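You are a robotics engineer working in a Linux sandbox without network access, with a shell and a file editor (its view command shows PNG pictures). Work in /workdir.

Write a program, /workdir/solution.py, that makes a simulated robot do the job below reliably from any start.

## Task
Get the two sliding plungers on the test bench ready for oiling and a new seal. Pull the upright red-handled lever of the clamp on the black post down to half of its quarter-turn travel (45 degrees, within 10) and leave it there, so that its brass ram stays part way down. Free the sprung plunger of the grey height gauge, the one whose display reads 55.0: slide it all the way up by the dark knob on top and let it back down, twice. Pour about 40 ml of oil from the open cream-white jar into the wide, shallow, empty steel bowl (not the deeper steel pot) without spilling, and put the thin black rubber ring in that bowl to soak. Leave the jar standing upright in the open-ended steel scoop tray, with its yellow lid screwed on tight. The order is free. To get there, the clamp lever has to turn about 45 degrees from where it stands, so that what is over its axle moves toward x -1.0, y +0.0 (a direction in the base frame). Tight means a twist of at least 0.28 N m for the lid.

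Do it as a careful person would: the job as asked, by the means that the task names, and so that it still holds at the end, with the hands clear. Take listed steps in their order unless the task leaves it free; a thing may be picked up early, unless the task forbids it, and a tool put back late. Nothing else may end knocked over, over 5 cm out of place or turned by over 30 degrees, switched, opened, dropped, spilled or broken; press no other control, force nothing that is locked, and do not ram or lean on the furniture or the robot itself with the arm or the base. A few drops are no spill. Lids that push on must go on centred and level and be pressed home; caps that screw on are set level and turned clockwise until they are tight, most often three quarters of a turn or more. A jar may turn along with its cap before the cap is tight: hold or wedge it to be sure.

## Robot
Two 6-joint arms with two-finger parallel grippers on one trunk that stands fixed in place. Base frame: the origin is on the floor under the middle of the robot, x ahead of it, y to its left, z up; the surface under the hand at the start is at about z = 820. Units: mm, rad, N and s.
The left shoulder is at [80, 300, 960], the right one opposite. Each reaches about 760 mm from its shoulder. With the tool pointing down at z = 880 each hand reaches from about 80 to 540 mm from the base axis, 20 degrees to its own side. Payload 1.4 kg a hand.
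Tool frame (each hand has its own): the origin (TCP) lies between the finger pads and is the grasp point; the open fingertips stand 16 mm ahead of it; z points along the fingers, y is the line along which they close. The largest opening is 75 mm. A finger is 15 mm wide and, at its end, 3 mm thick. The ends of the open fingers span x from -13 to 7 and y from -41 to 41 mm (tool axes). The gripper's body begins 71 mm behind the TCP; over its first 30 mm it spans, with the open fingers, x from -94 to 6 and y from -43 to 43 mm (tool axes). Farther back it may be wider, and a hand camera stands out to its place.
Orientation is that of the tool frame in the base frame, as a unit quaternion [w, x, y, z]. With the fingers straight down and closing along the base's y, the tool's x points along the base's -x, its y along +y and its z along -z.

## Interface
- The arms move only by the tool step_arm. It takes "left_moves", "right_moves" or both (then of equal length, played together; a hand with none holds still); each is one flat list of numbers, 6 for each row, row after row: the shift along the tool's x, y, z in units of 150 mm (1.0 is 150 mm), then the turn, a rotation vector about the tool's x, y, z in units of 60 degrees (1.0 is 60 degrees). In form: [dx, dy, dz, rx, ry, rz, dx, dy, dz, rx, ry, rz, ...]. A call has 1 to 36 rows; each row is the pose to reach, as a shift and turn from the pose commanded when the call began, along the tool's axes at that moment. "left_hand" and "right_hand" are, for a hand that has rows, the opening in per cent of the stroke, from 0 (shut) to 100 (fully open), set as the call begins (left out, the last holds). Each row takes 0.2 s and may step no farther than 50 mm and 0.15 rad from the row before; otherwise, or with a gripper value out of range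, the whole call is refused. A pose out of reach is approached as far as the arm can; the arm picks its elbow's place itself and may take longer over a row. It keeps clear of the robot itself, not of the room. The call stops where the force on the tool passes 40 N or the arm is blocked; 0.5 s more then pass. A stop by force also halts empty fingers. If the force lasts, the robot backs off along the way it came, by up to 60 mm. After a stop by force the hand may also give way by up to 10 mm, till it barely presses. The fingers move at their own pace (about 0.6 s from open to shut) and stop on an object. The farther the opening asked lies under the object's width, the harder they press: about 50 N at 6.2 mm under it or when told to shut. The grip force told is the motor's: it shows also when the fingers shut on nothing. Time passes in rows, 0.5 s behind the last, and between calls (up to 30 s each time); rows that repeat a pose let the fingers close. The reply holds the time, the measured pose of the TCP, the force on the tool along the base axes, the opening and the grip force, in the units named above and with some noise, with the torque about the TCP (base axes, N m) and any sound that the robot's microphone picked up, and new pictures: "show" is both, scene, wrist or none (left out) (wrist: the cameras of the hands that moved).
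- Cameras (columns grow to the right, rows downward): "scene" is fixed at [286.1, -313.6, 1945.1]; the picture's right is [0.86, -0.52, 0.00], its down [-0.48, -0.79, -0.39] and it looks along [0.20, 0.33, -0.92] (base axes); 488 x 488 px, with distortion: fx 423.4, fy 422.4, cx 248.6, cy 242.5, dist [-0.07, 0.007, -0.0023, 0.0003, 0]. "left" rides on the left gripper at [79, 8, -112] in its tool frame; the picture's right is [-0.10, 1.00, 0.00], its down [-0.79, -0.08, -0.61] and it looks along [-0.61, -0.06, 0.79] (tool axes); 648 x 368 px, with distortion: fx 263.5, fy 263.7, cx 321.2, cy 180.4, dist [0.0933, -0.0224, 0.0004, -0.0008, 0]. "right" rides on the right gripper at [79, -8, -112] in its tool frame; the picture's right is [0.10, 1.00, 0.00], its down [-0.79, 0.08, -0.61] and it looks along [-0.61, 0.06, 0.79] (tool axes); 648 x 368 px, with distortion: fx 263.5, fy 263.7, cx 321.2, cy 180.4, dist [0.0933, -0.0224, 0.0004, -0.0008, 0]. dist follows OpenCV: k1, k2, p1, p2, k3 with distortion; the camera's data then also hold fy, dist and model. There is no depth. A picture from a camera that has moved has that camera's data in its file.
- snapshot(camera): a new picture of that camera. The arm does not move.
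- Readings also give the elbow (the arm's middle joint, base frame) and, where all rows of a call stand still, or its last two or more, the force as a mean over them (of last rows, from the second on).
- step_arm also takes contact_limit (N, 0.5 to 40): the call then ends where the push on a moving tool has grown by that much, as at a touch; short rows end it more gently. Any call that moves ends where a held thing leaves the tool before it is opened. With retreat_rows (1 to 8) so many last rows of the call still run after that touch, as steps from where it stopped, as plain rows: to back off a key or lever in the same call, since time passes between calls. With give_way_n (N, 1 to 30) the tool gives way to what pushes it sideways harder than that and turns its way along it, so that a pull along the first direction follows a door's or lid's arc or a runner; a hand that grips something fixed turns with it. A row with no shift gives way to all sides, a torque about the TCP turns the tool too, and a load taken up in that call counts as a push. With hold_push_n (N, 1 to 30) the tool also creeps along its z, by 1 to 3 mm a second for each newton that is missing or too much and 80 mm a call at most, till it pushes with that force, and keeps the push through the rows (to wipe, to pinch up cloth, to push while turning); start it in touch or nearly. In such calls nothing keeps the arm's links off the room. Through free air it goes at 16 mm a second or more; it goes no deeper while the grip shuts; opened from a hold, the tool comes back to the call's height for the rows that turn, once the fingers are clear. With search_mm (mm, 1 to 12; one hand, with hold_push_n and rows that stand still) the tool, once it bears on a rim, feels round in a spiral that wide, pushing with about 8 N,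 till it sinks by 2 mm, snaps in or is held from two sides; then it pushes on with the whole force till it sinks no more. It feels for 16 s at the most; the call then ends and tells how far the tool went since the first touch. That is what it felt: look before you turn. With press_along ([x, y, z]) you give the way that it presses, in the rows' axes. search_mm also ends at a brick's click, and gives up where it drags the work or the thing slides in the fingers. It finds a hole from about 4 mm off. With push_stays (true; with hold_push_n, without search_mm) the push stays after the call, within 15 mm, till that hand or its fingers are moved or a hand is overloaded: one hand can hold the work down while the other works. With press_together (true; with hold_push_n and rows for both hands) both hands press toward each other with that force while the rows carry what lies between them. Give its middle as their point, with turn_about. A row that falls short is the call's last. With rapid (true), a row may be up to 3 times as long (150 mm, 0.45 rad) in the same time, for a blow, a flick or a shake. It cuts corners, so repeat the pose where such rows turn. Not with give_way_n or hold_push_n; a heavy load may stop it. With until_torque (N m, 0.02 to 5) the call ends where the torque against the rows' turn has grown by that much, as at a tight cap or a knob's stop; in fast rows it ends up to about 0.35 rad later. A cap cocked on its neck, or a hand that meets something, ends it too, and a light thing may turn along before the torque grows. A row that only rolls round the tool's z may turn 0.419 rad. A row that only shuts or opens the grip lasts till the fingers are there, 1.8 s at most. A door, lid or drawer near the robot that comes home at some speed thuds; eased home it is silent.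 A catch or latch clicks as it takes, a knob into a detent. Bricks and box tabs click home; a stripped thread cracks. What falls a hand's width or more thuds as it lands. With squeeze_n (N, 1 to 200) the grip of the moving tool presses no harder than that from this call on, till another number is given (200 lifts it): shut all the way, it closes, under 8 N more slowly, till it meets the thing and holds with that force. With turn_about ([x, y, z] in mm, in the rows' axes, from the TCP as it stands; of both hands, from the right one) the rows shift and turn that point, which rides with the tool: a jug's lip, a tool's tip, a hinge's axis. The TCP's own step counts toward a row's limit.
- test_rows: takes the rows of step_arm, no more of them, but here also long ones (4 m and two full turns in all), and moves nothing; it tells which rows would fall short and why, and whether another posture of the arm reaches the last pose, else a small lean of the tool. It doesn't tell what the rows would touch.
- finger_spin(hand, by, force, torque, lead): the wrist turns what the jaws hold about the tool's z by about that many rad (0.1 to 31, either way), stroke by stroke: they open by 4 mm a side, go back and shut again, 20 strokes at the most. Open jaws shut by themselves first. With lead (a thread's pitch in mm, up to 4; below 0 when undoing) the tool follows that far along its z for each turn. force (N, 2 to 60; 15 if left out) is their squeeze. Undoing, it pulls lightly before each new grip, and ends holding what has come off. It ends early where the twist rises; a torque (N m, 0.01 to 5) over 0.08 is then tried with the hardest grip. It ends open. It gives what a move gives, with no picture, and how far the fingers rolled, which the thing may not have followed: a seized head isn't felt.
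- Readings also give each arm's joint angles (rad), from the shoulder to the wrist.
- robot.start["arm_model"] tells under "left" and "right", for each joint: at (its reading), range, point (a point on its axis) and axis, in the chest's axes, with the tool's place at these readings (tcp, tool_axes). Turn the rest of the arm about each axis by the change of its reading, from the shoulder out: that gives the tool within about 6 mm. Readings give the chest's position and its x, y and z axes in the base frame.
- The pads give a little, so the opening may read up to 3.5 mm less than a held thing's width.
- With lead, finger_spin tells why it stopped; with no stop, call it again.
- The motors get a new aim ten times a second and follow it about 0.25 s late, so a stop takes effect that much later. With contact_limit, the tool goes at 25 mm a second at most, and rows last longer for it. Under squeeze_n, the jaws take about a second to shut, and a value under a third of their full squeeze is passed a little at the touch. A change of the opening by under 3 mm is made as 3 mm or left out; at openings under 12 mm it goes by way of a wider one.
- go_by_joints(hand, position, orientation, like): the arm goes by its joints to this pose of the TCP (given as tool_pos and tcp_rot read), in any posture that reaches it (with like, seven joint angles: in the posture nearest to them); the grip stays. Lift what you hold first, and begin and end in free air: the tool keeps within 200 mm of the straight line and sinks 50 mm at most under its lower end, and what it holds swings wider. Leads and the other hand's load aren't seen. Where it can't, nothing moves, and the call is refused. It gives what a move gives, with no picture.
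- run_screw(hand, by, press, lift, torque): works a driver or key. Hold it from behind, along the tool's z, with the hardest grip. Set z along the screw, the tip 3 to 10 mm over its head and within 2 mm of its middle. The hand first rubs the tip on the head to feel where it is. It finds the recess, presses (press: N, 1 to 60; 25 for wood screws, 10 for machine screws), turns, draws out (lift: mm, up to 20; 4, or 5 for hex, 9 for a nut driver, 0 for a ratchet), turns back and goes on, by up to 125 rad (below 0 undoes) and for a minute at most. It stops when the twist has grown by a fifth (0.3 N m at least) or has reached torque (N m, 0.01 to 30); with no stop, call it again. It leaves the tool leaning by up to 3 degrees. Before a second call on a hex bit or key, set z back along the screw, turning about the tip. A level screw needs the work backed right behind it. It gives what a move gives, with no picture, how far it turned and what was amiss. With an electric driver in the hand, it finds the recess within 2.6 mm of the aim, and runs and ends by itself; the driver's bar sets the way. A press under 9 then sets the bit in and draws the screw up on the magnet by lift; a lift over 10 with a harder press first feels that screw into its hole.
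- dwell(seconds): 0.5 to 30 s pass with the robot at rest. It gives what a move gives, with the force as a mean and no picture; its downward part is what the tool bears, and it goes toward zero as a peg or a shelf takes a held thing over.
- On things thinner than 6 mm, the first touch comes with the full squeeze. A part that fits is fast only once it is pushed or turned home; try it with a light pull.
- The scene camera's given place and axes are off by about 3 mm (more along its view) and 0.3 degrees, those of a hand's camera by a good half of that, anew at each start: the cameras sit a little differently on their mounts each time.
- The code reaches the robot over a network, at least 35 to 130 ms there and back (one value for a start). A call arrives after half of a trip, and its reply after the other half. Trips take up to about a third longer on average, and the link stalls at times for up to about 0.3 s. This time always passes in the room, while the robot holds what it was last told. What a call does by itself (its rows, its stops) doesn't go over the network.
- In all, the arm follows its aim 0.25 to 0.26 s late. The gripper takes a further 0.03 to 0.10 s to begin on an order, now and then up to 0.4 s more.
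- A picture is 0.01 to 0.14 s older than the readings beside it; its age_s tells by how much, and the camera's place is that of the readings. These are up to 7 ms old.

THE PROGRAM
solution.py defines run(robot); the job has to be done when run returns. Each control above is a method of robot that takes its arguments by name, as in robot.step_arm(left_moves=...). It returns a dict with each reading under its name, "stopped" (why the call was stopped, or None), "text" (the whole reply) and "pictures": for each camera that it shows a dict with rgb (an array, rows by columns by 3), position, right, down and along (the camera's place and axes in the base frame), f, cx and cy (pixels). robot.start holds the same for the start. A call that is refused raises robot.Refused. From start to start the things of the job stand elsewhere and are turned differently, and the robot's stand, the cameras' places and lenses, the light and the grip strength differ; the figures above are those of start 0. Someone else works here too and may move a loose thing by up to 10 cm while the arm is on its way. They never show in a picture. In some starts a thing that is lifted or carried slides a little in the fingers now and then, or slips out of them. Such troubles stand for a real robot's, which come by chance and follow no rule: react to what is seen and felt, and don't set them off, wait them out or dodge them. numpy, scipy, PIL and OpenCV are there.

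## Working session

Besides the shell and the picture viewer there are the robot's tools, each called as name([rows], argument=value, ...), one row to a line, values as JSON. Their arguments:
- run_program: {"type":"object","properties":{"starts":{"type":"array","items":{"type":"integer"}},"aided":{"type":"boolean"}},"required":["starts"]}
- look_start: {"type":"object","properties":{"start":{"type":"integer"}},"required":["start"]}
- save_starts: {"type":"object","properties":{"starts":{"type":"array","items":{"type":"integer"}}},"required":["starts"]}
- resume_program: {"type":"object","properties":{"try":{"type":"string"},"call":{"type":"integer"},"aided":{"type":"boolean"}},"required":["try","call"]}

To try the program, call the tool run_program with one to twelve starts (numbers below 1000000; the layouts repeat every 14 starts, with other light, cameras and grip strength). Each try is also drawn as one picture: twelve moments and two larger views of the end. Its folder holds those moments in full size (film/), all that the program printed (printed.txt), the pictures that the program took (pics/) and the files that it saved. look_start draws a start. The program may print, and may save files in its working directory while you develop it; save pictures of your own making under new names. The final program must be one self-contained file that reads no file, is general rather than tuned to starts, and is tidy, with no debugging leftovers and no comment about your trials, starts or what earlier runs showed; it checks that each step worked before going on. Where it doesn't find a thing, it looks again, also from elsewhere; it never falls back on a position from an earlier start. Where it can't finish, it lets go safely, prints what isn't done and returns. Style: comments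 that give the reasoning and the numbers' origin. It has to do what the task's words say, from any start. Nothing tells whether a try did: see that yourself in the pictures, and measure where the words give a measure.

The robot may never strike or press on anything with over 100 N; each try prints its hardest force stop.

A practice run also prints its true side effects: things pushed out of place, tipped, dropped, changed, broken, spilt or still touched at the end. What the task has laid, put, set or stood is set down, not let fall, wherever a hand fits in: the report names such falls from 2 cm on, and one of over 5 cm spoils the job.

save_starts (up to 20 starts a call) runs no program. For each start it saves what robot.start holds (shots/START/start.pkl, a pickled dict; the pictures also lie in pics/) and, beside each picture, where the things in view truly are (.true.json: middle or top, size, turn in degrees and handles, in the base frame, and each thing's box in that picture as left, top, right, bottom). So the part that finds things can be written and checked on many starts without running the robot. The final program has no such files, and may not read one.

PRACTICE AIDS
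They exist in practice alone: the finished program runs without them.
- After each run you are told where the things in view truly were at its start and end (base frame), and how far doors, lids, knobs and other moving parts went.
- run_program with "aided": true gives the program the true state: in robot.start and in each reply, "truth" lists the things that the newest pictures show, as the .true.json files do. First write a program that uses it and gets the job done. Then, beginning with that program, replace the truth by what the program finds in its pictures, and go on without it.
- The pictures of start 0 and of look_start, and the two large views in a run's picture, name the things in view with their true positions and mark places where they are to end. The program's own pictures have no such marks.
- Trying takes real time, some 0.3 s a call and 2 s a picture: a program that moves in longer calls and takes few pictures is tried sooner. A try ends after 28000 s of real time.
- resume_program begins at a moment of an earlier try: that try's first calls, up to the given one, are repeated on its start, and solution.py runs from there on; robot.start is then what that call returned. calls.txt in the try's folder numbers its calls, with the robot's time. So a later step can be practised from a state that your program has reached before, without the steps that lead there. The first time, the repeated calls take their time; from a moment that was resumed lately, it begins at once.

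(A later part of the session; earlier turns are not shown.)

```bash
cd /workdir/dev; cat hands.py
```

```text
# ------------------------------------------------------- handling loose things

# Postures for a look round, for the left hand (mirrored for the right): x, y, height over the
# bench, heading, pitch and roll. They stay over the loose things and short of the fixtures,
# and bend the wrist in many ways so that each joint's error shows by itself.
SURVEY = [(300, 370, 165, 10, 85, 0), (340, 290, 160, 25, 75, 70), (330, 190, 160, -15, 88, -55),
          (390, 120, 150, -40, 65, 0), (350, 80, 160, -25, 80, 45), (400, 210, 175, -50, 70, -45),
          (440, 300, 170, -20, 72, 20), (290, 250, 190, -10, 60, -15)]
FACING_BACK = [(400, 120, 280, -5, 24, 0), (400, 320, 285, -22, 24, 0)]     # toward the fixtures
PARK = (250, 420, 200, 30, 65, 0)       # out of the way and out of the scene camera's sight line
OVERHEAD = 120.0        # an empty hand travels this high: well over the closed jar, the tallest thing
SKIM = 18.0             # a load travels only this far over what is under it, so a slip is harmless
# How far from its foot an arm can still point straight down over the standing jar; the
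# left one has to do so higher up, with the lid.
TOP_REACH = {"left": 415.0, "right": 445.0}


def posture(arm, spec, shift=0.0):
    x, y, h, head, pitch, roll = spec
    return at_height((x - shift, arm.out * (y + shift)), h + abs(shift)), aim(arm.out * head, pitch, arm.out * roll)


def hand_shape(arm, opening):
    """Balls that cover the fingers, the gripper's face and the camera: x, y, z and radius."""
    corners = [finger_corners(opening, side) for side in (-1, 1)]
    fingers = np.vstack([np.linspace(c[:4], c[4:], 7).reshape(-1, 3) for c in corners])
    face = plan_grid(-94, 7, -43, 44, -71, 21.5).reshape(-1, 3)
    return np.vstack([np.pad(np.vstack([fingers, face]), ((0, 0), (0, 1))), [*arm.eye, 25]])


def beside(points, posts):
    """The level distance from each point to each post's wall."""
    return np.linalg.norm(points[..., None, :2] - posts[:, :2], axis=-1) - posts[:, 2]


def clearance(shape, poses, posts):
    """The least gap between these balls, at these tool poses, and the posts."""
    points = np.array([p + shape[:, :3] @ R.T for p, R in poses])
    side, above = beside(points, posts), points[..., 2:] - BENCH - posts[:, 3]
    gap = np.hypot(np.maximum(side, 0), np.maximum(above, 0)) + np.minimum(np.maximum(side, above), 0)
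    return float((gap - shape[:, 3:]).min())


class Load:
    """What a hand holds: its foot and axes in the tool frame."""

    def __init__(self, arm, thing, foot, axes=np.eye(3)):
        self.arm, self.thing, self.width = arm, thing, arm.opening
        self.hidden = thing.height < 6      # the fingertips hide so flat a thing
        self.put(foot, axes)

    def put(self, foot, axes):
        self.foot, self.axes = self.arm.R.T @ (foot - self.arm.p), self.arm.R.T @ axes

    def pose(self):
        return self.arm.p + self.arm.R @ self.foot, self.arm.R @ self.axes

    def measure(self, view):
        """Find it afresh in the hand. Returns how far it has slid; infinite if it does not show."""
        if self.hidden:
            return 0.0
        foot, axes = self.pose()
        fits = [fit([view], self.thing.edges, foot - drop * UP, axes, HELD) for drop in (0, 7, 14, 21, 28, 35)]
        found, found_axes, share = max(fits, key=lambda f: f[2] - 0.003 * norm(f[0] - foot))
        if share < 0.5:
            return np.inf
        self.put(found, found_axes)
        return norm(found - foot + self.thing.height / 2 * (found_axes - axes)[:, 2])

    def standing(self, spot, R):
        """The tool's pose, with axes near R, at which it stands upright on the spot."""
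        R = align(R @ self.axes[:, 2], UP) @ R
        return spot - R @ self.foot, R


class Bench:
    """Both arms and what is known of the bench: looking, taking, carrying and setting down."""

    def __init__(self, robot):
        self.robot = robot
        self.left, self.right = self.arms = Arm(robot, "left"), Arm(robot, "right")
        self.left.other, self.right.other = self.right, self.left
        self.ring, self.lid, self.jar, self.closed, self.bowl, self.tray = things()
        self.loose = [self.ring, self.lid, self.jar, self.bowl, self.tray]      # lying about by themselves
        self.scene_errors = self.front = self.gauge = self.clamp = None
        self.rounds = 0     # looks round so far
        self.tries = 0      # failed tries at the present step
        self.mishap = False     # true from a mishap until the hands are free again

    def shift(self, count):
        """0 at first, then ever other offsets: what is tried again is tried from elsewhere."""
        return (0, 25, -25, 45, -45)[count % 5]

    def scene(self):
        return View(self.robot.snapshot(camera="scene")["pictures"]["scene"], errors=self.scene_errors)

    def look_round(self):
        """Picture the bench from many sides, learn the arms' errors, and find everything."""
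        shift, self.rounds = self.shift(self.rounds) / 2, self.rounds + 1
        down, back = [], []
        for arm in self.arms:
            self.rise(arm)
        for arm in self.arms:
            for spec in SURVEY + (FACING_BACK if self.gauge is None or self.clamp is None else []):
                self.travel(arm, *posture(arm, spec, shift))
                (down if spec in SURVEY else back).append(arm.look())
            self.park(arm)
        down.append(self.scene())
        if self.scene_errors is None:
            errors, agreeing = calibrate(down, self.arms)
            if min(agreeing) < 5:
                raise Trouble("too few pictures of the bench agree to tell where the hands truly are")
            self.scene_errors, self.front = errors, bench_front(down)
        for thing in self.loose:
            thing.search(down)
        if back:
            for view in back:
                view.place(view.arm.errors)
            self.gauge = red_patch(back, 176, 191, 45)      # the height of the display's digits
            self.clamp = red_patch(back, AXLE_AT + LEVER_L - 25, AXLE_AT + LEVER_L + 25, 2 * GRIP_R)

    def check_places(self, needed):
        """With the arms parked, make sure that nothing has been moved; else look round again."""
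        if self.scene_errors is not None:
            view = self.scene()
            for thing in self.loose:
                if thing.sure:
                    thing.sure = fit([view], thing.edges, at_height(thing.foot, 0), thing.axes,
                                     STANDING / 3, (2, 2))[2] >= 0.5
        if self.scene_errors is None or any(not t.sure and (t in needed or t.foot is not None) for t in self.loose):
            self.look_round()

    def need(self, *wanted):
        for thing in wanted:
            if not thing.sure:
                raise Trouble(f"the {thing.name} was not found")

    def watch(self, arm):
        """Make sure that the load still sits in the hand as it did. Returns the picture."""
        view = arm.look()
        if arm.load.measure(view) > 7 and not self.mishap:
            raise Trouble(f"the {arm.load.thing.name} has slid in the fingers")
        return view

    def see(self, arm, thing):
        """Take a close look at a thing to learn just where it stands. Returns the picture."""
        if arm.load:
            view = self.watch(arm).without(arm.load.thing.outline(*arm.load.pose(), margin=2))
        else:
            view = arm.look()
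        foot, axes, share = fit([view], thing.edges, at_height(thing.foot, 0), thing.axes, STANDING)
        if share < FOUND or norm(foot - thing.foot) > 18:
            thing.search([view, self.scene()], box_round(thing.foot, 130))
            raise Trouble(f"the {thing.name} is not where it was")
        thing.foot, thing.axes = foot, axes
        return view

    def posts(self, *but):
        """All that is in the way, as upright cylinders."""
        fixtures = [[*p[:2], 45, 320] for p in (self.gauge, self.clamp) if p is not None]
        return np.vstack([np.reshape(fixtures, (-1, 4)), [[0, 0, 100, 1000]]]       # and the robot's trunk
                         + [t.posts() for t in self.loose if t not in but and t.foot is not None])

    def overhead(self, arm, p, R):
        """This pose, raised until the whole hand is over all loose things."""
        shape = hand_shape(arm, WIDE)
        lowest = p[2] + (shape[:, :3] @ R[2] - shape[:, 3]).min()
        return p + max(0, BENCH + OVERHEAD - lowest) * UP, R

    def rise(self, arm):
        p, R = self.overhead(arm, *arm.true_pose(arm.goal))
        if p[2] > arm.p[2] + 10:
            arm.line(p, R)

    def travel(self, arm, p, R, opening=WIDE):
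        """Take an empty hand over everything to a pose, or to above it."""
        self.rise(arm)
        arm.play(arm.sweep([arm.nearest(*self.overhead(arm, p, R))]), opening)

    def parked(self, arm):
        return norm(arm.p - posture(arm, PARK)[0]) < 30

    def park(self, arm):
        if not self.parked(arm):
            self.travel(arm, *posture(arm, PARK))

    def carry(self, arm, p, R):
        """Take a load to a pose, or to above it: low, round things sooner than over them,
        and in short stretches with a look after each, lest a slid load be dragged along."""
        load = arm.load
        poses = [arm.true_pose(arm.goal)] + arm.between(p, R, 15)
        line, axes = (np.array(part) for part in zip(*poses))
        outline = np.pad(load.thing.outline(load.foot, load.axes), ((0, 0), (0, 1)))
        shape = np.vstack([hand_shape(arm, arm.opening), outline])
        offsets, posts = np.einsum("nij,kj->nki", axes, shape[:, :3]), self.posts(load.thing)
        posts = posts[posts[:, 3] < OVERHEAD]
        bow = np.sin(np.linspace(0, np.pi, len(line)))[:, None] * level(heading(line[-1] - line[0]) + 90)
        routes = []
        for swerve in (0, 30, -30, 60, -60, 90, -90):
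            route = line + swerve * bow
            near = beside(route[:, None] + offsets, posts) < SKIM + shape[:, 3:]
            under = (near * posts[:, 3]).max(2)
            route[:, 2] = BENCH + SKIM + (under + shape[:, 3] - offsets[..., 2]).max(1)
            overhang = np.maximum(self.front + load.thing.radius - route[:, 0], 0)
            far = np.maximum(route[:, 0] - max(line[0, 0], line[-1, 0], 480), 0)
            routes.append((route[:, 2].mean() + 5 * (overhang + far).mean() + 0.03 * abs(swerve), route))
        route = min(routes, key=lambda r: r[0])[1]
        route[[0, -1], 2] = np.maximum(route[[0, -1], 2], line[[0, -1], 2])
        # Climb and sink at 45 degrees at most, so that the trailing arm cuts no corner.
        apart = np.linalg.norm(route[:, None, :2] - route[:, :2], axis=2)
        route[:, 2] = (route[:, 2] - apart).max(1)
        poses = list(zip(route, axes))
        ends = [len(poses)] if load.hidden else list(range(2, len(poses) - 1, 4)) + [len(poses)]
        for start, end in zip([0] + ends, ends):
            arm.follow(poses[start:end], step=16, most=30)
            if not load.hidden:
                self.watch(arm)

    def suitability(self, thing, spots, arms):
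        """With how many mm to spare these arms could work on the thing from above at each spot."""
        posts = self.posts(thing)
        # Beside something tall, the fingers need room too.
        room = (beside(spots, posts) - thing.radius - np.where(posts[:, 3] > 20, 40, 12)).min(-1)
        reach = [TOP_REACH[arm.side] - np.linalg.norm((spots - arm.points[0])[..., :2], axis=-1) for arm in arms]
        return np.min([room, spots[..., 0] - self.front - thing.radius - 8] + reach, axis=0)

    def free_spot(self, thing, arms):
        """A spot near the thing that suits these arms, or None."""
        spots = plan_grid(self.front, 500, -400, 400, BENCH, 5).reshape(-1, 3)
        spare = self.suitability(thing, spots, arms)
        best = (np.minimum(spare, 20) - 0.03 * np.linalg.norm(spots - thing.foot, axis=1)).argmax()
        return spots[best] if spare[best] >= 0 else None

    def grasp_point(self, thing, foot, R):
        height, depth, _ = thing.hold
        return foot + height * UP - depth * R[:, 2]

    def choose_grasp(self, arms, thing, pitches, goal=None):
        """The arm and the axes that take a thing, and bring it to the goal, most steeply
        and with most room round the hand; None if there are none."""
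        posts, choices = self.posts(thing), []
        for arm, pitch, swing in itertools.product(arms, pitches, range(-45, 91, 15)):
            poses = []
            for foot in [thing.foot] + ([] if goal is None else [goal]):
                R = aim(arm.facing(foot) + swing, pitch)
                poses.append((self.grasp_point(thing, foot, R), R))
            if all(arm.solve(p + 10 * unit(p - arm.points[0]), R) is not None for p, R in poses):
                ways = [(p - back * R[:, 2], R) for p, R in poses for back in (0, 35, 70)]
                gap = clearance(hand_shape(arm, WIDE), ways, posts)
                if gap > 5:
                    merit = min(gap, 20) + 0.2 * pitch - 0.08 * abs(swing - self.shift(self.tries))
                    choices.append((merit, arm, poses[0][1]))
        return max(choices, key=lambda c: c[0])[1:] if choices else None

    def approach(self, arm, thing, R, aside=0.0):
        """Come at a thing along the fingers, and correct the aim by two looks on the way.
        Returns the point at which to take it, and the pictures with its place in each."""
        def point():
            return self.grasp_point(thing, thing.foot, R) + aside * R[:, 1]

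        self.travel(arm, point() - 120 * R[:, 2], R)
        looks = []
        for back in (120, 70):
            arm.line(point() - back * R[:, 2], R)
            looks.append((self.see(arm, thing), thing.foot))
        return point(), looks

    def reach_round(self, arm, thing, R):
        """Bring the open fingers round a thing. Returns the looks taken on the way."""
        p, looks = self.approach(arm, thing, R)
        arm.line(p - 38 * R[:, 2], R, step=12)
        looks.append((self.see(arm, thing), thing.foot))
        arm.line(self.grasp_point(thing, thing.foot, R), R, step=7)
        return looks

    def shut_on(self, arm, thing):
        """Shut the fingers, and check by their opening that the thing is between them."""
        arm.grip(0)
        width = thing.hold[2]
        if not max(width - 7, width / 2) < arm.opening < width + 4:     # the pads give up to 3.5 mm
            raise Trouble(f"the fingers shut to {arm.opening} mm, not on the {thing.name}")
        arm.load = Load(arm, thing, thing.foot)

    def take(self, arm, R, thing):
        self.reach_round(arm, thing, R)
        self.shut_on(arm, thing)

    def lower(self, arm, p, R):
        """Lower a load until it rests at this pose, and let go of it."""
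        thing = arm.load.thing
        arm.line(p + 12 * UP, R, step=10)
        # Aimed 7 mm too low, the soft arm presses with about 3 N.
        arm.line(p - 7 * UP, R, step=4, touching=True, hold=1)
        if arm.p[2] > p[2] + 9 and not self.mishap:
            raise Trouble(f"the {thing.name} has come to rest too high")
        arm.line(at_height(p, arm.p[2] - BENCH), R, touching=True)
        thing.foot, arm.load = arm.load.pose()[0], None
        arm.grip(min(WIDE, thing.hold[2] + 15))

    def back_off(self, arm, distance=70.0):
        """Draw the hand back along its fingers, or as far as the joints allow."""
        p, R = arm.true_pose(arm.goal)
        for part in (1, 0.7, 0.4):
            with contextlib.suppress(OutOfReach):
                return arm.line(p - part * distance * R[:, 2], R, step=12)

    def resting(self, arm, spot):
        """The pose that stands the load on a spot, with the wrist turned as it is now."""
        return arm.load.standing(spot, yaw(arm.facing(spot) - arm.facing(arm.p)) @ arm.R)

    def set_down(self, arm, spot):
        """Carry the load to a spot and leave it there, with the open fingers still round it."""
        self.carry(arm, *self.resting(arm, spot))
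        self.lower(arm, *self.resting(arm, spot))

    def move(self, thing, spot):
        grasp = self.choose_grasp(self.arms, thing, (90, 80, 70, 62, 55, 45), spot)
        if grasp is None:
            raise Trouble(f"no hand can take the {thing.name} where it is")
        arm = grasp[0]
        self.take(*grasp, thing)
        self.set_down(arm, spot)
        self.back_off(arm, 90)
        self.see(arm, thing)
        self.park(arm)

    def spot_for(self, thing, arm):
        """A spot at which this arm, and the other too if it can be, reaches a thing from above."""
        for arms in (self.arms, [arm]):
            spot = self.free_spot(thing, arms)
            if spot is not None:
                return spot
        raise Trouble(f"there is no free spot for the {thing.name}")

    def from_above(self, arm, thing):
        """Axes with which this arm takes a thing from straight above. A thing that stands
        too far off or too tight for that is first moved, with the fingers at a slant."""
        for _ in range(3):
            grasp = self.choose_grasp([arm], thing, [90])
            if grasp and (thing is self.lid or self.suitability(thing, thing.foot, [arm]) > -12):
                return grasp[1]
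            self.move(thing, self.spot_for(thing, arm))
        raise Trouble(f"the {thing.name} cannot be taken from above")

    def put_away(self, arm):
        """Set the load down on the nearest free spot, however it now sits in the hand."""
        load, posts = arm.load, self.posts(arm.load.thing)
        load.width = arm.opening
        load.measure(arm.look())
        here = load.pose()[0]
        spots = plan_grid(self.front + load.thing.radius + 8, 540, -400, 400, BENCH, 10).reshape(-1, 3)
        spots = spots[beside(spots, posts).min(1) > load.thing.radius + 15 + 5 * self.tries]
        for spot in spots[np.argsort(np.linalg.norm(spots - here, axis=1))]:
            p, R = self.resting(arm, spot)
            if clearance(hand_shape(arm, WIDE), [(p, R)], posts) > 5 and arm.solve(p + 15 * UP, R) is not None:
                return self.set_down(arm, spot)
        raise Trouble(f"there is no free spot for the {load.thing.name}")

    def clear_hands(self):
        """Park both arms. After a mishap, first set down what they hold and free the fingers."""
        for arm in (self.right, self.left):
            if arm.load and arm.opening > arm.load.thing.hold[2] / 2:
                self.put_away(arm)
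            elif arm.load:
                arm.load.thing.sure, arm.load = False, None
            if self.mishap and not self.parked(arm):
                arm.grip(WIDE if arm.opening > 25 else 35)
                self.back_off(arm)
            self.park(arm)
        self.mishap = False
```

```bash
cd /workdir/dev; cat job.py
```

```text
# -------------------------------------------------------------------- the job

DOSE = 40.0             # ml, from the task
LEVER_GOAL = 45.0       # degrees, from the task
TIGHT = 0.65            # N m as read: the task's 0.28, the joints' friction of up to 0.15, and a margin
STROKE = 96             # degrees: beyond this the left fingers' roots would swing into the right hand
# The lid finds the neck from a few mm off if it goes on as by hand: tilted, hooked over the
# near side of the rim, pushed across and then levelled. Each key holds its offset away from
# the robot, the height of its lower edge's centre, and its tilt.
HOOK = np.array([(-7, 100, 13), (-7, 90.5, 13), (3, 89.5, 13), (4.5, 85, 7), (5, 80, 0), (5, 73, 0)])
SEATED = 83.5           # a lid on its thread has that edge at 80, one that rides on the rim at 87


class Job(Bench):
    def __init__(self, robot):
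        super().__init__(robot)
        self.oil_at_first = None    # ml
        self.oil_now = None
        self.oil_aimed = None       # what the last pour was to leave
        self.tight = False
        self.strokes = 0
        self.axle = None

    # The ring goes in before the oil, which keeps the fingers dry.

    def soak_ring(self):
        arm, ring, bowl = self.right, self.ring, self.bowl
        self.need(bowl)
        if not ring.sure or norm(ring.foot - bowl.foot) < BOWL_R:      # it may have fallen in already
            self.travel(arm, *self.over_bowl())
        else:
            self.take_ring()
            self.carry(arm, *self.over_bowl())
            self.see(arm, bowl)
            # A little toward the robot, as the fingers' roots stand out the other way.
            p, R = self.over_bowl()
            tips = bowl.foot - 8 * level(arm.facing(p)) - arm.load.foot[1] * R[:, 1]
            self.lower(arm, tips + (BOWL_FLOOR + 4) * UP - 16 * R[:, 2], R)
        arm.line(*self.over_bowl(), step=15)
        arm.grip(WIDE)
        view = self.see(arm, bowl)
        if not ring.search([view], box_round(bowl.foot, 45)) or norm(ring.foot - bowl.foot) > BOWL_R - RING_R:
            ring.sure = False
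            raise Trouble("the ring does not show in the bowl")
        self.loose.remove(ring)

    def over_bowl(self):
        """A pose from which the right hand sees into the bowl, and can go down into it."""
        for pitch in (80, 72, 64, 56):
            R = aim(self.right.facing(self.bowl.foot), pitch)
            if self.right.solve(self.bowl.foot + 40 * UP, R) is not None:
                return self.bowl.foot + 125 * UP, R
        raise Trouble("the bowl is out of reach")

    def take_ring(self):
        """Pinch the ring's wall, one fingertip inside it and one outside."""
        arm, ring = self.right, self.ring
        posts, choices = self.posts(ring), []
        for pitch, swing, aside in itertools.product((90, 80, 70), range(-90, 91, 15), (RING_R, -RING_R)):
            R = aim(arm.facing(ring.foot) + swing, pitch)
            p = self.grasp_point(ring, ring.foot, R) + aside * R[:, 1]
            if arm.solve(p + 10 * unit(p - arm.points[0]), R) is not None:
                gap = min(clearance(hand_shape(arm, 22), [(p, R)], posts),
                          clearance(hand_shape(arm, WIDE), [(p - 70 * R[:, 2], R)], posts))
                choices.append((min(gap, 15) + 0.5 * pitch - 0.05 * abs(swing - self.shift(self.tries)), R, aside))
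        if not choices:
            raise Trouble("the ring is out of reach")
        _, R, aside = max(choices, key=lambda c: c[0])
        p = self.approach(arm, ring, R, aside)[0]
        arm.grip(22)
        arm.line(p + 14 * UP, R, step=8)
        arm.line(p - 6 * UP, R, step=5, touching=True)      # the fingertips must rest on the bench
        self.shut_on(arm, ring)

    # The oil is dosed by tilt: a jar held still keeps just what lies lower than its lip.

    def pour_oil(self):
        arm, jar = self.right, self.jar
        self.need(jar, self.bowl)
        R = self.from_above(arm, jar)
        for _ in range(4):
            self.gauge_oil(self.reach_round(arm, jar, R))
            missing = DOSE - (self.oil_at_first - self.oil_now)
            if missing < 4.5:       # the level is read to about 2 ml
                break
            self.shut_on(arm, jar)
            self.tip_out(missing)
            self.set_down(arm, self.spot_for(jar, self.left))
            R = aim(heading(-arm.R[:, 0]), 90)
            self.back_off(arm)
        else:
            raise Trouble("too little oil has left the jar")
        self.back_off(arm)
        print(f"poured {DOSE - missing:.0f} ml of {self.oil_at_first:.0f}")

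    def gauge_oil(self, looks):
        """Read the level in the standing jar from the looks on the way in."""
        height = oil_height([oil_profile(*look) for look in looks])
        if height is None:
            raise Trouble("the oil's level does not show")
        self.oil_now = oil_volume(height)
        if self.oil_at_first is None:
            self.oil_at_first = self.oil_now

    def tip_out(self, ml):
        """Tilt the jar's mouth toward the robot, over the bowl, until this much has run out."""
        arm, bowl, load = self.right, self.bowl, self.right.load
        tilts = np.arange(95.0, 20, -0.5)
        kept = [oil_kept(t) for t in tilts]
        # A pour that fell short tells that the next would, too: half of that is made up for.
        target = self.oil_now - ml - (0 if self.oil_aimed is None else min(self.oil_now - self.oil_aimed, 8) / 2)
        onset, final = np.interp([self.oil_now, target], kept, tilts)
        head = arm.facing(bowl.foot)

        def pose(tilt):
            up = load.axes[:, 2]
            R = aim(head, 90 - tilt) @ align(up, -UP)
            lip = load.foot + JAR_H * up + (MOUTH_R + 1) * unit(np.cross(up, [0, 1, 0]))
            # The jar's foot stays 12 mm over the rim; later the camera, which hangs some
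            # 55 mm under the lip, has to clear it.
            t = np.radians(tilt)
            height = max(BOWL_H + 12 + JAR_H * np.cos(t) + (JAR_R - MOUTH_R - 1) * np.sin(t), 120)
            return bowl.foot - 8 * level(head) + height * UP - R @ lip, R

        def tip(start, end, by, hold=0):
            angles = np.linspace(start, end, int(np.ceil(abs(end - start) / by)) + 1)[1:]
            arm.follow([pose(t) for t in angles], hold=hold)

        first = next((t for t in range(20, int(onset) - 10, 5) if arm.solve(*pose(t - 3)) is not None), None)
        if first is None:
            raise Trouble("the bowl is too far off to pour into")
        self.carry(arm, *pose(first))
        self.see(arm, bowl)
        tip(first, onset - 7, 3)
        self.watch(arm)
        self.oil_aimed = target
        tip(onset - 7, final - 3, 0.6)
        tip(final - 3, final, 0.6, hold=25)
        tip(final, first, 3)

    # The lid is started on the bench. The jar would turn along there before the lid is
    # tight, so it is then lifted by the lid, for the other hand to hold.

    def stow_jar(self):
        arm = self.left
        self.need(self.tray, *(t for t in (self.jar, self.lid, self.closed) if t in self.loose))
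        if self.closed not in self.loose:
            self.start_lid()
        if not self.tight:
            if not arm.load:
                self.take(arm, self.from_above(arm, self.closed), self.closed)
            self.tighten()
        if arm.load or norm(self.closed.foot - self.tray.foot) > 25:
            self.put_in_tray()

    def twist(self, degrees, push=None):
        """Turn the left hand clockwise about the axis of the lid in it."""
        arm = self.left
        p, R = arm.true_pose(arm.goal)
        centre = vec(*arm.load.foot[:2], 0)
        turns = [R @ yaw(a) for a in np.linspace(0, degrees, int(abs(degrees) / 6) + 2)[1:]]
        arm.follow([(p + (R - T) @ centre, T) for T in turns], hold=2, touching=True, push=push)

    def start_lid(self):
        """Put the lid on the jar's thread, give it a third of a turn, and lift the jar by it."""
        arm, jar, lid = self.left, self.jar, self.lid
        self.from_above(arm, jar)
        self.take(arm, self.from_above(arm, lid), lid)
        head = arm.facing(jar.foot)

        def pose(offset, height, tilt):     # rolled back, to leave the wrist its whole turn
            R = aim(head, 90 - tilt, -100)
            return jar.foot + offset * level(head) + height * UP - R @ arm.load.foot, R

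        def lid_height():
            return arm.load.pose()[0][2] - jar.foot[2]

        keys = np.vstack([np.linspace(a, b, 5)[1:] for a, b in zip(HOOK, HOOK[1:])])
        aside = 7 * level(head + 90)    # lets the camera see past the lid
        p, R = pose(0, 114, 0)
        self.carry(arm, p + aside, R)
        for _ in range(5):
            self.see(arm, jar)
            if arm.load.axes[2, 2] > -np.cos(np.radians(7)):
                raise Trouble("the lid has turned in the fingers")
            arm.line(*pose(HOOK[0, 0], 108, HOOK[0, 2]), step=6)
            arm.line(*pose(*HOOK[0]), step=4)
            arm.follow([pose(*key) for key in keys[:12]], most=6, touching=True)
            if lid_height() < SEATED + 3.5:
                arm.follow([pose(*key) for key in keys[12:]], most=6, touching=True)
            if lid_height() < SEATED:
                press = -11 * UP        # enough to keep the jar from turning along
                arm.line(*arm.load.standing(at_height(arm.load.pose()[0], LID_SEAT + 1), aim(head, 90, -100)),
                         touching=True, push=press)
                self.twist(120, press)
                self.twist(0)
            arm.line(arm.p + 22 * UP, step=6)
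            if self.jar_hangs():
                return
            p, R = pose(0, 114, 0)
            arm.line(p + aside, R)
        raise Trouble("the lid does not go onto the jar's neck")

    def jar_hangs(self):
        """Whether the jar has come up with its lid. If so, they are one thing from now on."""
        arm, view = self.left, self.left.look()
        foot, axes = arm.load.pose()
        foot = foot - (LID_SEAT + 2) * axes[:, 2]
        hanging = fit([view], body_edges, foot, axes, HELD)
        standing = fit([view], body_edges, at_height(self.jar.foot, 0), np.eye(3), STANDING)
        if hanging[2] < max(standing[2], 0.5) or norm(hanging[0] - foot) > 9:
            return False
        arm.load = Load(arm, self.closed, *hanging[:2])
        self.closed.foot, self.closed.sure = self.jar.foot, True
        self.loose = [self.closed] + [t for t in self.loose if t not in (self.jar, self.lid)]
        return True

    def tighten(self):
        left, right = self.left, self.right
        # High enough for the right hand's camera, which hangs below its level fingers; and
        # leaning so that neither wrist comes to a stop.
        place = at_height((300, 160), 140)
        up = unit(UP - 0.32 * level(left.facing(place)) + 0.18 * level(right.facing(place)))
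        self.carry(left, place + 95 * UP, align(UP, up) @ aim(left.facing(place), 90, -STROKE))
        foot, axes = left.load.pose()
        up = axes[:, 2]
        ahead = unit(np.cross(up, np.cross(level(right.facing(foot)), up)))
        R = np.c_[-up, np.cross(up, ahead), ahead]
        self.travel(right, foot + 24 * up - 130 * ahead, R)
        for back in (100, 60):
            right.line(foot + 24 * up - back * ahead, R, step=12)
            foot, axes, share = fit([right.look()], closed_jar_edges, foot, axes, vec(5, 5, 5, 2, 2, 0.01))
            if share < FOUND:
                raise Trouble("the right hand does not see the jar that it is to hold")
            up = axes[:, 2]
        right.line(foot + 24 * up - 30 * ahead, R, step=8)
        right.line(foot + 24 * up - 2 * ahead, R, step=6)
        for _ in range(6):      # a thread has under two turns
            right.grip(0)
            if abs(right.opening - 2 * JAR_R) > 6:
                raise Trouble("the right hand has not got hold of the jar")
            turned = twist = 0
            while turned < STROKE and twist < TIGHT:
                by = 12 if twist < 0.2 else 4
                self.twist(by)
                turned, twist = turned + by, (left.torque - right.torque) @ up / 2
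            self.tight = twist >= TIGHT
            right.grip(WIDE)
            if self.tight:
                break
            self.twist(-turned)     # the jar turns back with its lid, between the open fingers
        self.back_off(right, 120)
        self.park(right)
        if not self.tight:
            raise Trouble("the lid turns without getting tight")
        self.watch(left)

    def put_in_tray(self):
        arm, jar, tray = self.left, self.closed, self.tray

        def floor():
            return tray.foot + TRAY_FLOOR * UP

        def upright(swing):
            return arm.load.standing(floor(), aim(arm.facing(tray.foot) + swing, 90))

        if arm.load:
            poses = [upright(swing) for swing in (0, -30, 30, -60, 60, -90, 90)]
            R = next((R for p, R in poses if arm.solve(p + 10 * UP, R) is not None), None)
            if R is None:       # too far for fingers that point down: take it anew at a slant
                self.set_down(arm, self.spot_for(jar, arm))
                self.back_off(arm)
        if not arm.load:
            grasp = self.choose_grasp([arm], jar, (90, 80, 70, 62, 55), floor())
            if grasp is None:
                raise Trouble("the jar cannot be brought to the tray")
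            self.take(*grasp, jar)
            R = yaw(arm.facing(tray.foot) - arm.facing(jar.foot)) @ grasp[1]
        self.carry(arm, *arm.load.standing(floor() + (tray.height + 15) * UP, R))
        self.see(arm, tray)
        arm.line(*arm.load.standing(floor() + (tray.height + 10) * UP, R))
        arm.line(*arm.load.standing(floor() + 35 * UP, R), step=10)
        self.lower(arm, *arm.load.standing(floor(), R))
        self.back_off(arm)
        view = self.see(arm, jar).without(jar.outline(jar.foot, jar.axes, margin=2))
        foot, _, share = fit([view], tray.edges, tray.foot, tray.axes, STANDING)
        if share < FOUND or norm(foot - jar.foot) > 25:
            raise Trouble("the jar does not show in the middle of the tray")

    # The fixtures come last, as the pulled lever stands out toward the bowl.

    def home_in(self, arm, R, middle, edges, name):
        """Come at an upright handle with open fingers. Returns where it truly is."""
        self.travel(arm, middle - 140 * R[:, 2], R, opening=60)
        views = []
        for back in (140, 80, 40):
            arm.line(middle - back * R[:, 2], R)
            views.append(arm.look())
            found, _, share = fit(views[-2:], edges, middle, np.eye(3), vec(5, 5, 2, 0.01, 0.01, 0.01), (5, 3, 2, 2))
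            if share >= FOUND:
                middle = found
        if share < FOUND:
            raise Trouble(f"the {name} does not show")
        return middle

    def free_plunger(self):
        if self.gauge is None:
            self.look_round()
        if self.gauge is None:
            raise Trouble("the height gauge was not found")
        knob = at_height(self.gauge + [12, 0, 0], KNOB_AT)      # the display is on the head's front
        arm = self.left if knob[1] > 0 else self.right
        R = aim(arm.facing(knob) + self.shift(self.tries) / 2, 15)
        knob = self.home_in(arm, R, knob, knob_edges, "gauge's knob")
        while self.strokes < 2:
            arm.line(knob, R, step=8)
            arm.grip(0)
            if abs(arm.opening - 2 * KNOB_R) > 4:
                raise Trouble("the fingers are not on the gauge's knob")
            # Its travel is 40 mm. It is at its stop when a further 12 mm of aim, some 5 N,
            # raise it no more.
            heights = [arm.p[2]]
            for aimed in (60, 72):
                arm.line(knob + aimed * UP, R, step=6, touching=True, hold=2)
                heights.append(arm.p[2])
            held = arm.opening > KNOB_R
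            arm.line(knob - 4 * UP, R, step=6, touching=True, hold=1)
            arm.grip(60)
            arm.line(knob - 40 * R[:, 2], R, step=10)
            if not held or heights[2] - heights[0] < 33 or heights[2] - heights[1] > 5:
                raise Trouble("the plunger did not come up to its stop")
            found, _, share = fit([arm.look()], knob_edges, knob, np.eye(3), vec(1, 2, 4, 0.01, 0.01, 0.01), (5, 3, 2))
            if share < FOUND or abs(found[2] - knob[2]) > 4:
                raise Trouble("the plunger does not show back down")
            self.strokes += 1
        self.back_off(arm, 100)

    def pull_lever(self):
        if self.clamp is None:
            self.look_round()
        if self.clamp is None:
            raise Trouble("the clamp's lever was not found")
        arm = self.left if self.clamp[1] > 0 else self.right

        def pose(angle):    # the hand turns less than the lever: the round grip pivots in the pads
            return self.axle + LEVER_L * lever_way(angle), aim(0, 15 - angle / 3)

        def measure():
            views = []
            for side in (-1, 1):        # from the front, the lever's swing would hardly show
                self.travel(arm, self.axle + [-210, 130 * side, 80], aim(-15 * side, 20), opening=60)
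                views.append(arm.look())
            angle = lever_angle(views, self.axle)
            if angle is None:
                raise Trouble("the lever's angle does not show")
            return angle

        if self.axle is None:
            grip = at_height(self.clamp, AXLE_AT + LEVER_L)
            self.axle = self.home_in(arm, aim(0, 15), grip, lever_edges, "lever") - LEVER_L * UP
            angle = 0.0
        else:
            angle = measure()
        for _ in range(3):
            p, R = pose(angle)
            if norm(arm.p - p) > 60:
                self.travel(arm, p - 100 * R[:, 2], R, opening=60)
            arm.line(p - 35 * R[:, 2], R, step=15)
            arm.line(p, R, step=8)
            arm.grip(0, squeeze=15)
            if abs(arm.opening - 2 * GRIP_R) > 4:
                raise Trouble("the fingers are not on the lever")
            # The hand trails its aim, and the lever trails the hand by a degree or so.
            goal, aimed = LEVER_GOAL + 0.02 * (LEVER_GOAL - angle), angle
            for _ in range(3):
                arm_at = arm.p - self.axle
                short = goal - np.degrees(np.arctan2(-arm_at[0], arm_at[2]))
                if abs(short) < 1.5:
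                    break
                steps = np.linspace(aimed, aimed + short, int(abs(short) / 3) + 2)[1:]
                arm.follow([pose(a) for a in steps], touching=True, hold=1)
                aimed += short
            arm.grip(60)
            self.back_off(arm, 110)
            angle = measure()
            if abs(angle - LEVER_GOAL) < 6:
                print(f"the lever stands at {angle:.0f} degrees")
                return
        raise Trouble(f"the lever stays at {angle:.0f} degrees")

    def attempt(self, step, needed=()):
        """Try a step until it has worked, tidying up after each mishap. Tells whether it has."""
        for self.tries in range(8):
            try:
                self.clear_hands()
                if needed:
                    self.check_places(needed)
                step()
                return True
            except Trouble as why:
                print(f"trouble: {why}")
                self.mishap = True
        return False


def run(robot):
    job = Job(robot)
    steps = [("put the ring in the bowl", job.soak_ring, [job.ring, job.bowl]),
             ("pour the oil", job.pour_oil, [job.jar, job.bowl]),
             ("close the jar tight and stand it in the tray", job.stow_jar, [job.jar, job.closed, job.lid, job.tray]),
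             ("work the gauge's plunger twice", job.free_plunger, []),
             ("pull the lever half way", job.pull_lever, [])]
    undone = [name for name, step, needed in steps if not job.attempt(step, needed)]
    if not job.attempt(job.clear_hands):
        undone.append("clear the hands")
    print("not done: " + "; ".join(undone) if undone else "all done")
```

```bash
cd /workdir/dev; cat spy.py; cat devlib.py
```

```text
import pickle as _pk, builtins as _bi, traceback as _tb
_f=open('out.txt','w')
def P(*a): _bi.print(*a,file=_f,flush=True)
def print(*a): P('>>>',*a); _bi.print(*a)
class Spy:
    def __init__(s,r): s.r=r; s.start=r.start; s.Refused=r.Refused; s.log=[]; s.tag=''; s.truth=r.start.get('truth'); s.n=0; s.t=0
    def __getattr__(s,n):
        f=getattr(s.r,n)
        def g(**kw):
            r=f(**kw); s.n+=1; s.t=r.get('time',s.t)
            if r.get('truth'): s.truth=r['truth']
            if r.get('stopped'): P('   STOP',s.n,r['stopped'][:110])
            snd=[l for l in r['text'].split('\n') if 'heard' in l]
            if snd: P('   ',snd)
            s.log.append((n,kw,{k:x for k,x in r.items() if k!='pictures'},s.tag)); return r
        return g
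_views=[]; _spy=[]; _plays=[]; _arms=[]; _fits=[]; _stack=[]
_quiet=[]
_TN={'body':'assembly oil jar','ring':'rubber o-ring','lid':'lid','bowl':'weighing bowl','jar':'assembly oil jar','closed_jar':'assembly oil jar','tray':'steel scoop tray goal','knob':'gauge lifting knob','lever':'clamp lever'}
def _tr(n):
    t=next((t for t in _spy[0].truth or [] if t['name']==_TN.get(n,n)),None)
    return '' if not t else ' '.join(f'{k[0]}={t[k]}' for k in ('centre','top','tilt','now') if k in t)
_vi=View.__init__
def _init(self,*a,**k):
    _vi(self,*a,**k); self.i=len(_views); _views.append(self); self.tag='.'.join(_stack[-2:]); self.call=_spy[0].n; self.truth=_spy[0].truth
    if self.arm: self.opening=self.arm.opening
View.__init__=_init
_pl=Arm.play
def _play(self,qs,opening=None,**o):
    e=dict(side=self.side,q0=self.q.copy(),qs=np.array(qs),opening=opening,o=o,call=_spy[0].n,tag='.'.join(_stack)); _plays.append(e)
    try: _pl(self,qs,opening,**o)
    finally:
        e.update(q1=self.q.copy(),F=self.force,T=self.torque,open=self.opening)
        if 'look_round' not in _stack and 'park' not in _stack and 'travel' not in _stack:
            P(f'    {_spy[0].n} {self.side[0]} n{len(qs)} p={self.p.round(1)} e={(self.p-self.true_pose(qs[-1])[0]).round(1)} F={self.force.round(0)} o={self.opening}'+(f' T={self.torque[2]:.2f}/{self.other.torque[2]:.2f}' if 'twist' in _stack else ''))
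Arm.play=_play
_ai=Arm.__init__
def _ainit(self,*a): _ai(self,*a); _arms.append(self)
Arm.__init__=_ainit
_fit=fit
def fit(views,edges,centre,axes,freedom,*a):
    r=_fit(views,edges,centre,axes,freedom,*a); n=edges.__name__[:-6]
    _fits.append(dict(views=[v.i for v in views],name=n,c0=centre,a0=axes,r=r,tag='.'.join(_stack),clear=None if views[0].clear is _views[views[0].i].clear else np.packbits(views[0].clear>0),freedom=freedom))
    if 'look_round' not in _stack and not _quiet: P(f'  fit v{views[-1].i} {n} {r[0].round(1)} d={(r[0]-centre).round(1)} tilt={np.degrees(np.arccos(min(1,r[1][2,2]))):.1f} share={r[2]:.2f}',_tr(n))
    return r
_oh=oil_height
def oil_height(ps):
    h=_oh(ps); P('  OIL',h,h and round(oil_volume(h),1),[(float(SLICES[np.nanargmax(p)]),round(float(np.nanmax(p)),2)) for p in ps if np.isfinite(p).any()]); return h
_la=lever_angle
def lever_angle(*a):
    r=_la(*a); P('  LEVER',r,_tr('lever')); return r
def _wrap(cls,name):
    f=getattr(cls,name)
    def g(self,*a,**k):
        _stack.append(name); _spy[0].tag=name
        if name not in('travel','park','see','twist','clear_hands','watch'): P(f'[{_spy[0].n} t{_spy[0].t}] {name}',*[getattr(x,'name',getattr(x,'side',np.round(x,1) if isinstance(x,(np.ndarray,float)) and np.ndim(x)<2 else '')) for x in a])
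        try: return f(self,*a,**k)
        finally:
            _stack.pop()
            if name=='look_round': P('  found',[(t.name,t.sure,None if t.foot is None else t.foot[:2].round()) for t in self.loose],self.front,self.gauge,self.clamp)
    setattr(cls,name,g)
for _n in 'look_round check_places see travel park carry approach shut_on lower set_down move clear_hands put_away watch jar_hangs soak_ring take_ring pour_oil gauge_oil tip_out stow_jar twist start_lid tighten put_in_tray home_in free_plunger pull_lever'.split(): _wrap(Job,_n)
_run=run
def run(robot):
    np.set_printoptions(precision=2,suppress=True,linewidth=200)
    r=Spy(robot); _spy.append(r)
    try: _run(r)
    except Exception: P(_tb.format_exc()); raise
    finally:
        arms={a.side:{k:x for k,x in a.__dict__.items() if k not in('robot','other','load')} for a in _arms}
        V=[dict(v.__dict__,arm=v.arm.side if v.arm else None,rgb=cv2.imencode('.png',v.rgb)[1],clear=cv2.imencode('.png',v.clear)[1]) for v in _views]
        _pk.dump(dict(arms=arms,views=V,calls=r.log,truth0=robot.start.get('truth'),plays=_plays,fits=_fits,start={k:x for k,x in robot.start.items() if k!='pictures'}),open('log.pkl','wb'))
_fo=Arm.follow
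def _follow(self,poses,step=25.0,most=0,hold=0,**o):
    _fo(self,poses,step,most,hold,**o)
    if hold>=20:
        self.look(); ax=self.load.pose()[1][:,2]; gx=(poses[-1][1]@self.load.axes)[:,2]
        P('  HOLD aimed %.1f believed %.1f'%(np.degrees(np.arccos(gx[2])),np.degrees(np.arccos(ax[2]))),_tr('jar'))
Arm.follow=_follow
_me=Load.measure
def _measure(self,view):
    _quiet.append(1); n=len(_fits); r=_me(self,view); _quiet.pop()
    if not self.hidden:
        c,a=self.pose(); P(f'  held v{view.i} {self.thing.name} {c.round(1)} tilt={np.degrees(np.arccos(min(1,a[2,2]))):.1f} slid={r:.1f}',np.round([f['r'][2] for f in _fits[n:]],2),_tr(self.thing.name.replace(' ','_')))
    return r
Load.measure=_measure
_po=Job.pour_oil
def _pour(self):
    _po(self)
    if self.robot.start.get('truth') and BOWL_PICS:
        _stack.append('bowlpics'); b=self.bowl.foot; arm=self.right
        for sw,pitch,back,h in((0,80,0,150),(0,65,60,140),(25,70,30,135),(-25,70,30,135),(0,55,90,150)):
            hd=arm.facing(b)+sw; self.travel(arm,b+h*UP-back*level(hd),aim(hd,pitch)); self.see(arm,self.bowl)
        _stack.pop()
Job.pour_oil=_pour
BOWL_PICS=True
import pickle,sys,os,time
from core import *
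np.set_printoptions(precision=2,suppress=True,linewidth=170)
class FakeRobot:
    def __init__(s,start): s.start=start
def arms_of(s):
    r=FakeRobot(pickle.load(open(f'/workdir/shots/{s}/start.pkl','rb'))); return Arm(r,'left'),Arm(r,'right')
def save(name,rgb,sc=1):
    if sc!=1: rgb=cv2.resize(rgb,None,fx=sc,fy=sc,interpolation=cv2.INTER_CUBIC)
    cv2.imwrite('/workdir/v/'+name+'.png',rgb[...,::-1] if rgb.ndim==3 else rgb)
def tile(ims,cols):
    h=max(i.shape[0] for i in ims); w=max(i.shape[1] for i in ims); rows=(len(ims)+cols-1)//cols
    M=np.zeros((rows*h,cols*w,3),np.uint8)
    for k,i in enumerate(ims): M[k//cols*h:k//cols*h+i.shape[0],k%cols*w:k%cols*w+i.shape[1]]=i if i.ndim==3 else i[...,None]
    return M
import glob
def load(run):
    if not os.path.isdir(run): run=sorted(glob.glob(f'/workdir/runs/{run}*'))[-1]
    d=pickle.load(open(run+'/log.pkl','rb')); arms={}
    for k,x in d['arms'].items(): a=Arm.__new__(Arm); a.__dict__.update(x); a.load=None; arms[k]=a
    V=[]
    for x in d['views']: v=View.__new__(View); v.__dict__.update(x); v.arm=arms.get(x['arm']); V.append(v)
    for v in V:
        if v.rgb.ndim<3: v.rgb=cv2.imdecode(v.rgb,1); v.clear=cv2.imdecode(v.clear,0)
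    d['V']=V; d['A']=arms; return d
def truth(T,name): return next((t for t in T if t['name']==name and 'centre' in t),None)
def draw(v,curves,box=None,sc=4,gamma=1):
    if box is None:
        uv=v.pixels(np.vstack(curves)); lo=np.maximum(uv.min(0)-15,0).astype(int); hi=(uv.max(0)+15).astype(int); box=(*lo,*hi)
    im=v.rgb[box[1]:box[3],box[0]:box[2]]; im=(255*(im/255.)**gamma).astype(np.uint8)
    im=cv2.resize(im,None,fx=sc,fy=sc,interpolation=cv2.INTER_CUBIC)
    cols=[(255,0,0),(0,255,0),(0,128,255),(255,0,255),(0,255,255)]
    for k,c in enumerate(curves):
        for u in (v.pixels(c)-box[:2]+.5)*sc-.5: cv2.circle(im,(int(round(u[0])),int(round(u[1]))),1,cols[k%5],-1)
    return im
def side_view(v,c,w,h0,h1,sc=5,gamma=0.7,n=None):
    d=unit((c-v.o)*[1,1,0]) if n is None else n; r=np.cross(d,UP); a,b=np.meshgrid(np.arange(-w,w,1/sc),np.arange(h1,h0,-1/sc))
    G=at_height(c,0)+a[...,None]*r+b[...,None]*UP
    im=cv2.remap(v.rgb,v.pixels(G).astype(np.float32),None,cv2.INTER_CUBIC); im=(255*(im/255.)**gamma).astype(np.uint8)
    for k in range(-w//10*10,w,10): im[::4,int((k+w)*sc)]=(255,0,0) if k==0 else (0,255,0)
    for k in range(h0//10*10+10,h1,10):
        im[int((h1-k)*sc),::4]=(0,255,0); cv2.putText(im,str(k),(0,int((h1-k)*sc)),0,.4,(255,255,0))
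    return im
exec(open('/workdir/dev/edges.py').read())
def shape_fit(views,edges,x0,sig,reaches=(4,3,2,2,2)):
    x=np.array(x0,float); sig=np.array(sig,float)
    for reach in reaches:
        J,S,C=[],[],[]
        for v in views:
            E=edges(v,x); D=[edges(v,x+np.eye(len(x))[k]*1e-4) for k in range(len(x))]
            for g,(cur,name,kind) in enumerate(E):
                if any(len(d[g][0][0])!=len(cur[0]) for d in D): continue
                p,n,s,c=find_edges(v,cur,name,kind,reach)
                if not len(p): continue
                idx=[np.flatnonzero((cur[0]==q).all(1))[0] for q in p]; uv=v.pixels(p)
                J.append(np.stack([((v.pixels(d[g][0][0][idx])-uv)*n).sum(1)*1e4 for d in D],1)*sig); S.append(s); C.append(c)
        J,S,C=np.vstack(J),np.concatenate(S),np.concatenate(C); st=np.zeros(len(x))
        for wd in (reach/2,reach/3,reach/4,reach/4):
            w=C/(1+((S-J@st)/wd)**2)**2; st=np.linalg.solve(J.T@(J*w[:,None])+np.eye(len(x)),J.T@(w*S))
        x+=st*sig
    return x,float((C*(np.abs(S)<1)).mean())
def plot(x,ys,lo=None,hi=None,w=560,h=300,title='',xt=5,cols=None):
    im=np.full((h,w,3),255,np.uint8); ys=[np.asarray(y,float) for y in ys]
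    lo=min(np.nanmin(y) for y in ys) if lo is None else lo; hi=max(np.nanmax(y) for y in ys) if hi is None else hi
    X=lambda a:(np.asarray(a)-x[0])/(x[-1]-x[0])*(w-1); Y=lambda a:(h-15)*(1-(a-lo)/(hi-lo+1e-9))
    for t in np.arange(np.ceil(x[0]/xt)*xt,x[-1],xt): cv2.line(im,(int(X(t)),0),(int(X(t)),h),(220,220,220)); cv2.putText(im,'%g'%t,(int(X(t))-6,h-3),0,.35,(0,0,0))
    C=cols or [(255,0,0),(0,160,0),(0,0,255),(255,0,255),(0,180,180),(200,150,0),(0,0,0),(128,128,128)]
    for k,y in enumerate(ys):
        ok=np.isfinite(y); cv2.polylines(im,[(np.c_[X(x),np.clip(Y(np.nan_to_num(y)),-50,h+50)][ok]*16).astype(np.int32)],False,C[k%len(C)],1,cv2.LINE_AA,4)
    cv2.putText(im,f'{title} [{lo:.3g},{hi:.3g}]',(3,12),0,.45,(0,0,0)); cv2.rectangle(im,(0,0),(w-1,h-1),(0,0,0)); return im
SURV=[f'022_start{s}' for s in (28,29,30,31,32,33,34,36,37,38,40,41)]+['006']
def survey(run):
    d=load(run); T={}
    for v in [None]+d['V']:
        for t in (d['truth0'] if v is None else v.truth or []):
            T.setdefault(t['name']+('' if 'centre' in t else ' goal'),t)
    return d,T
exec(open('/workdir/dev/models.py').read())
for _p in ('find','hands','job'): exec(open(f'/workdir/dev/{_p}.py').read())
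NAMES=dict(ring='rubber o-ring',lid='lid',bowl='weighing bowl',jar='assembly oil jar')

RUNS25=['024']+sorted(os.path.basename(p) for p in glob.glob('/workdir/runs/025_*'))
def remask(v):
    o,R=v.o,v.R; arm=v.arm; v.clear=np.full(v.rgb.shape[:2],255,np.uint8); v.o,v.R=arm.eye,arm.eye_axes
    for side in (-1,1): cv2.fillConvexPoly(v.clear,cv2.convexHull(v.pixels(finger_corners(v.opening,side)).astype(np.int32)),0)
    v.clear[int(v.pixels(vec(7,0,-70))[0,1]):]=0; v.clear=cv2.erode(v.clear,np.ones((11,11),np.uint8)); v.o,v.R=o,R
```

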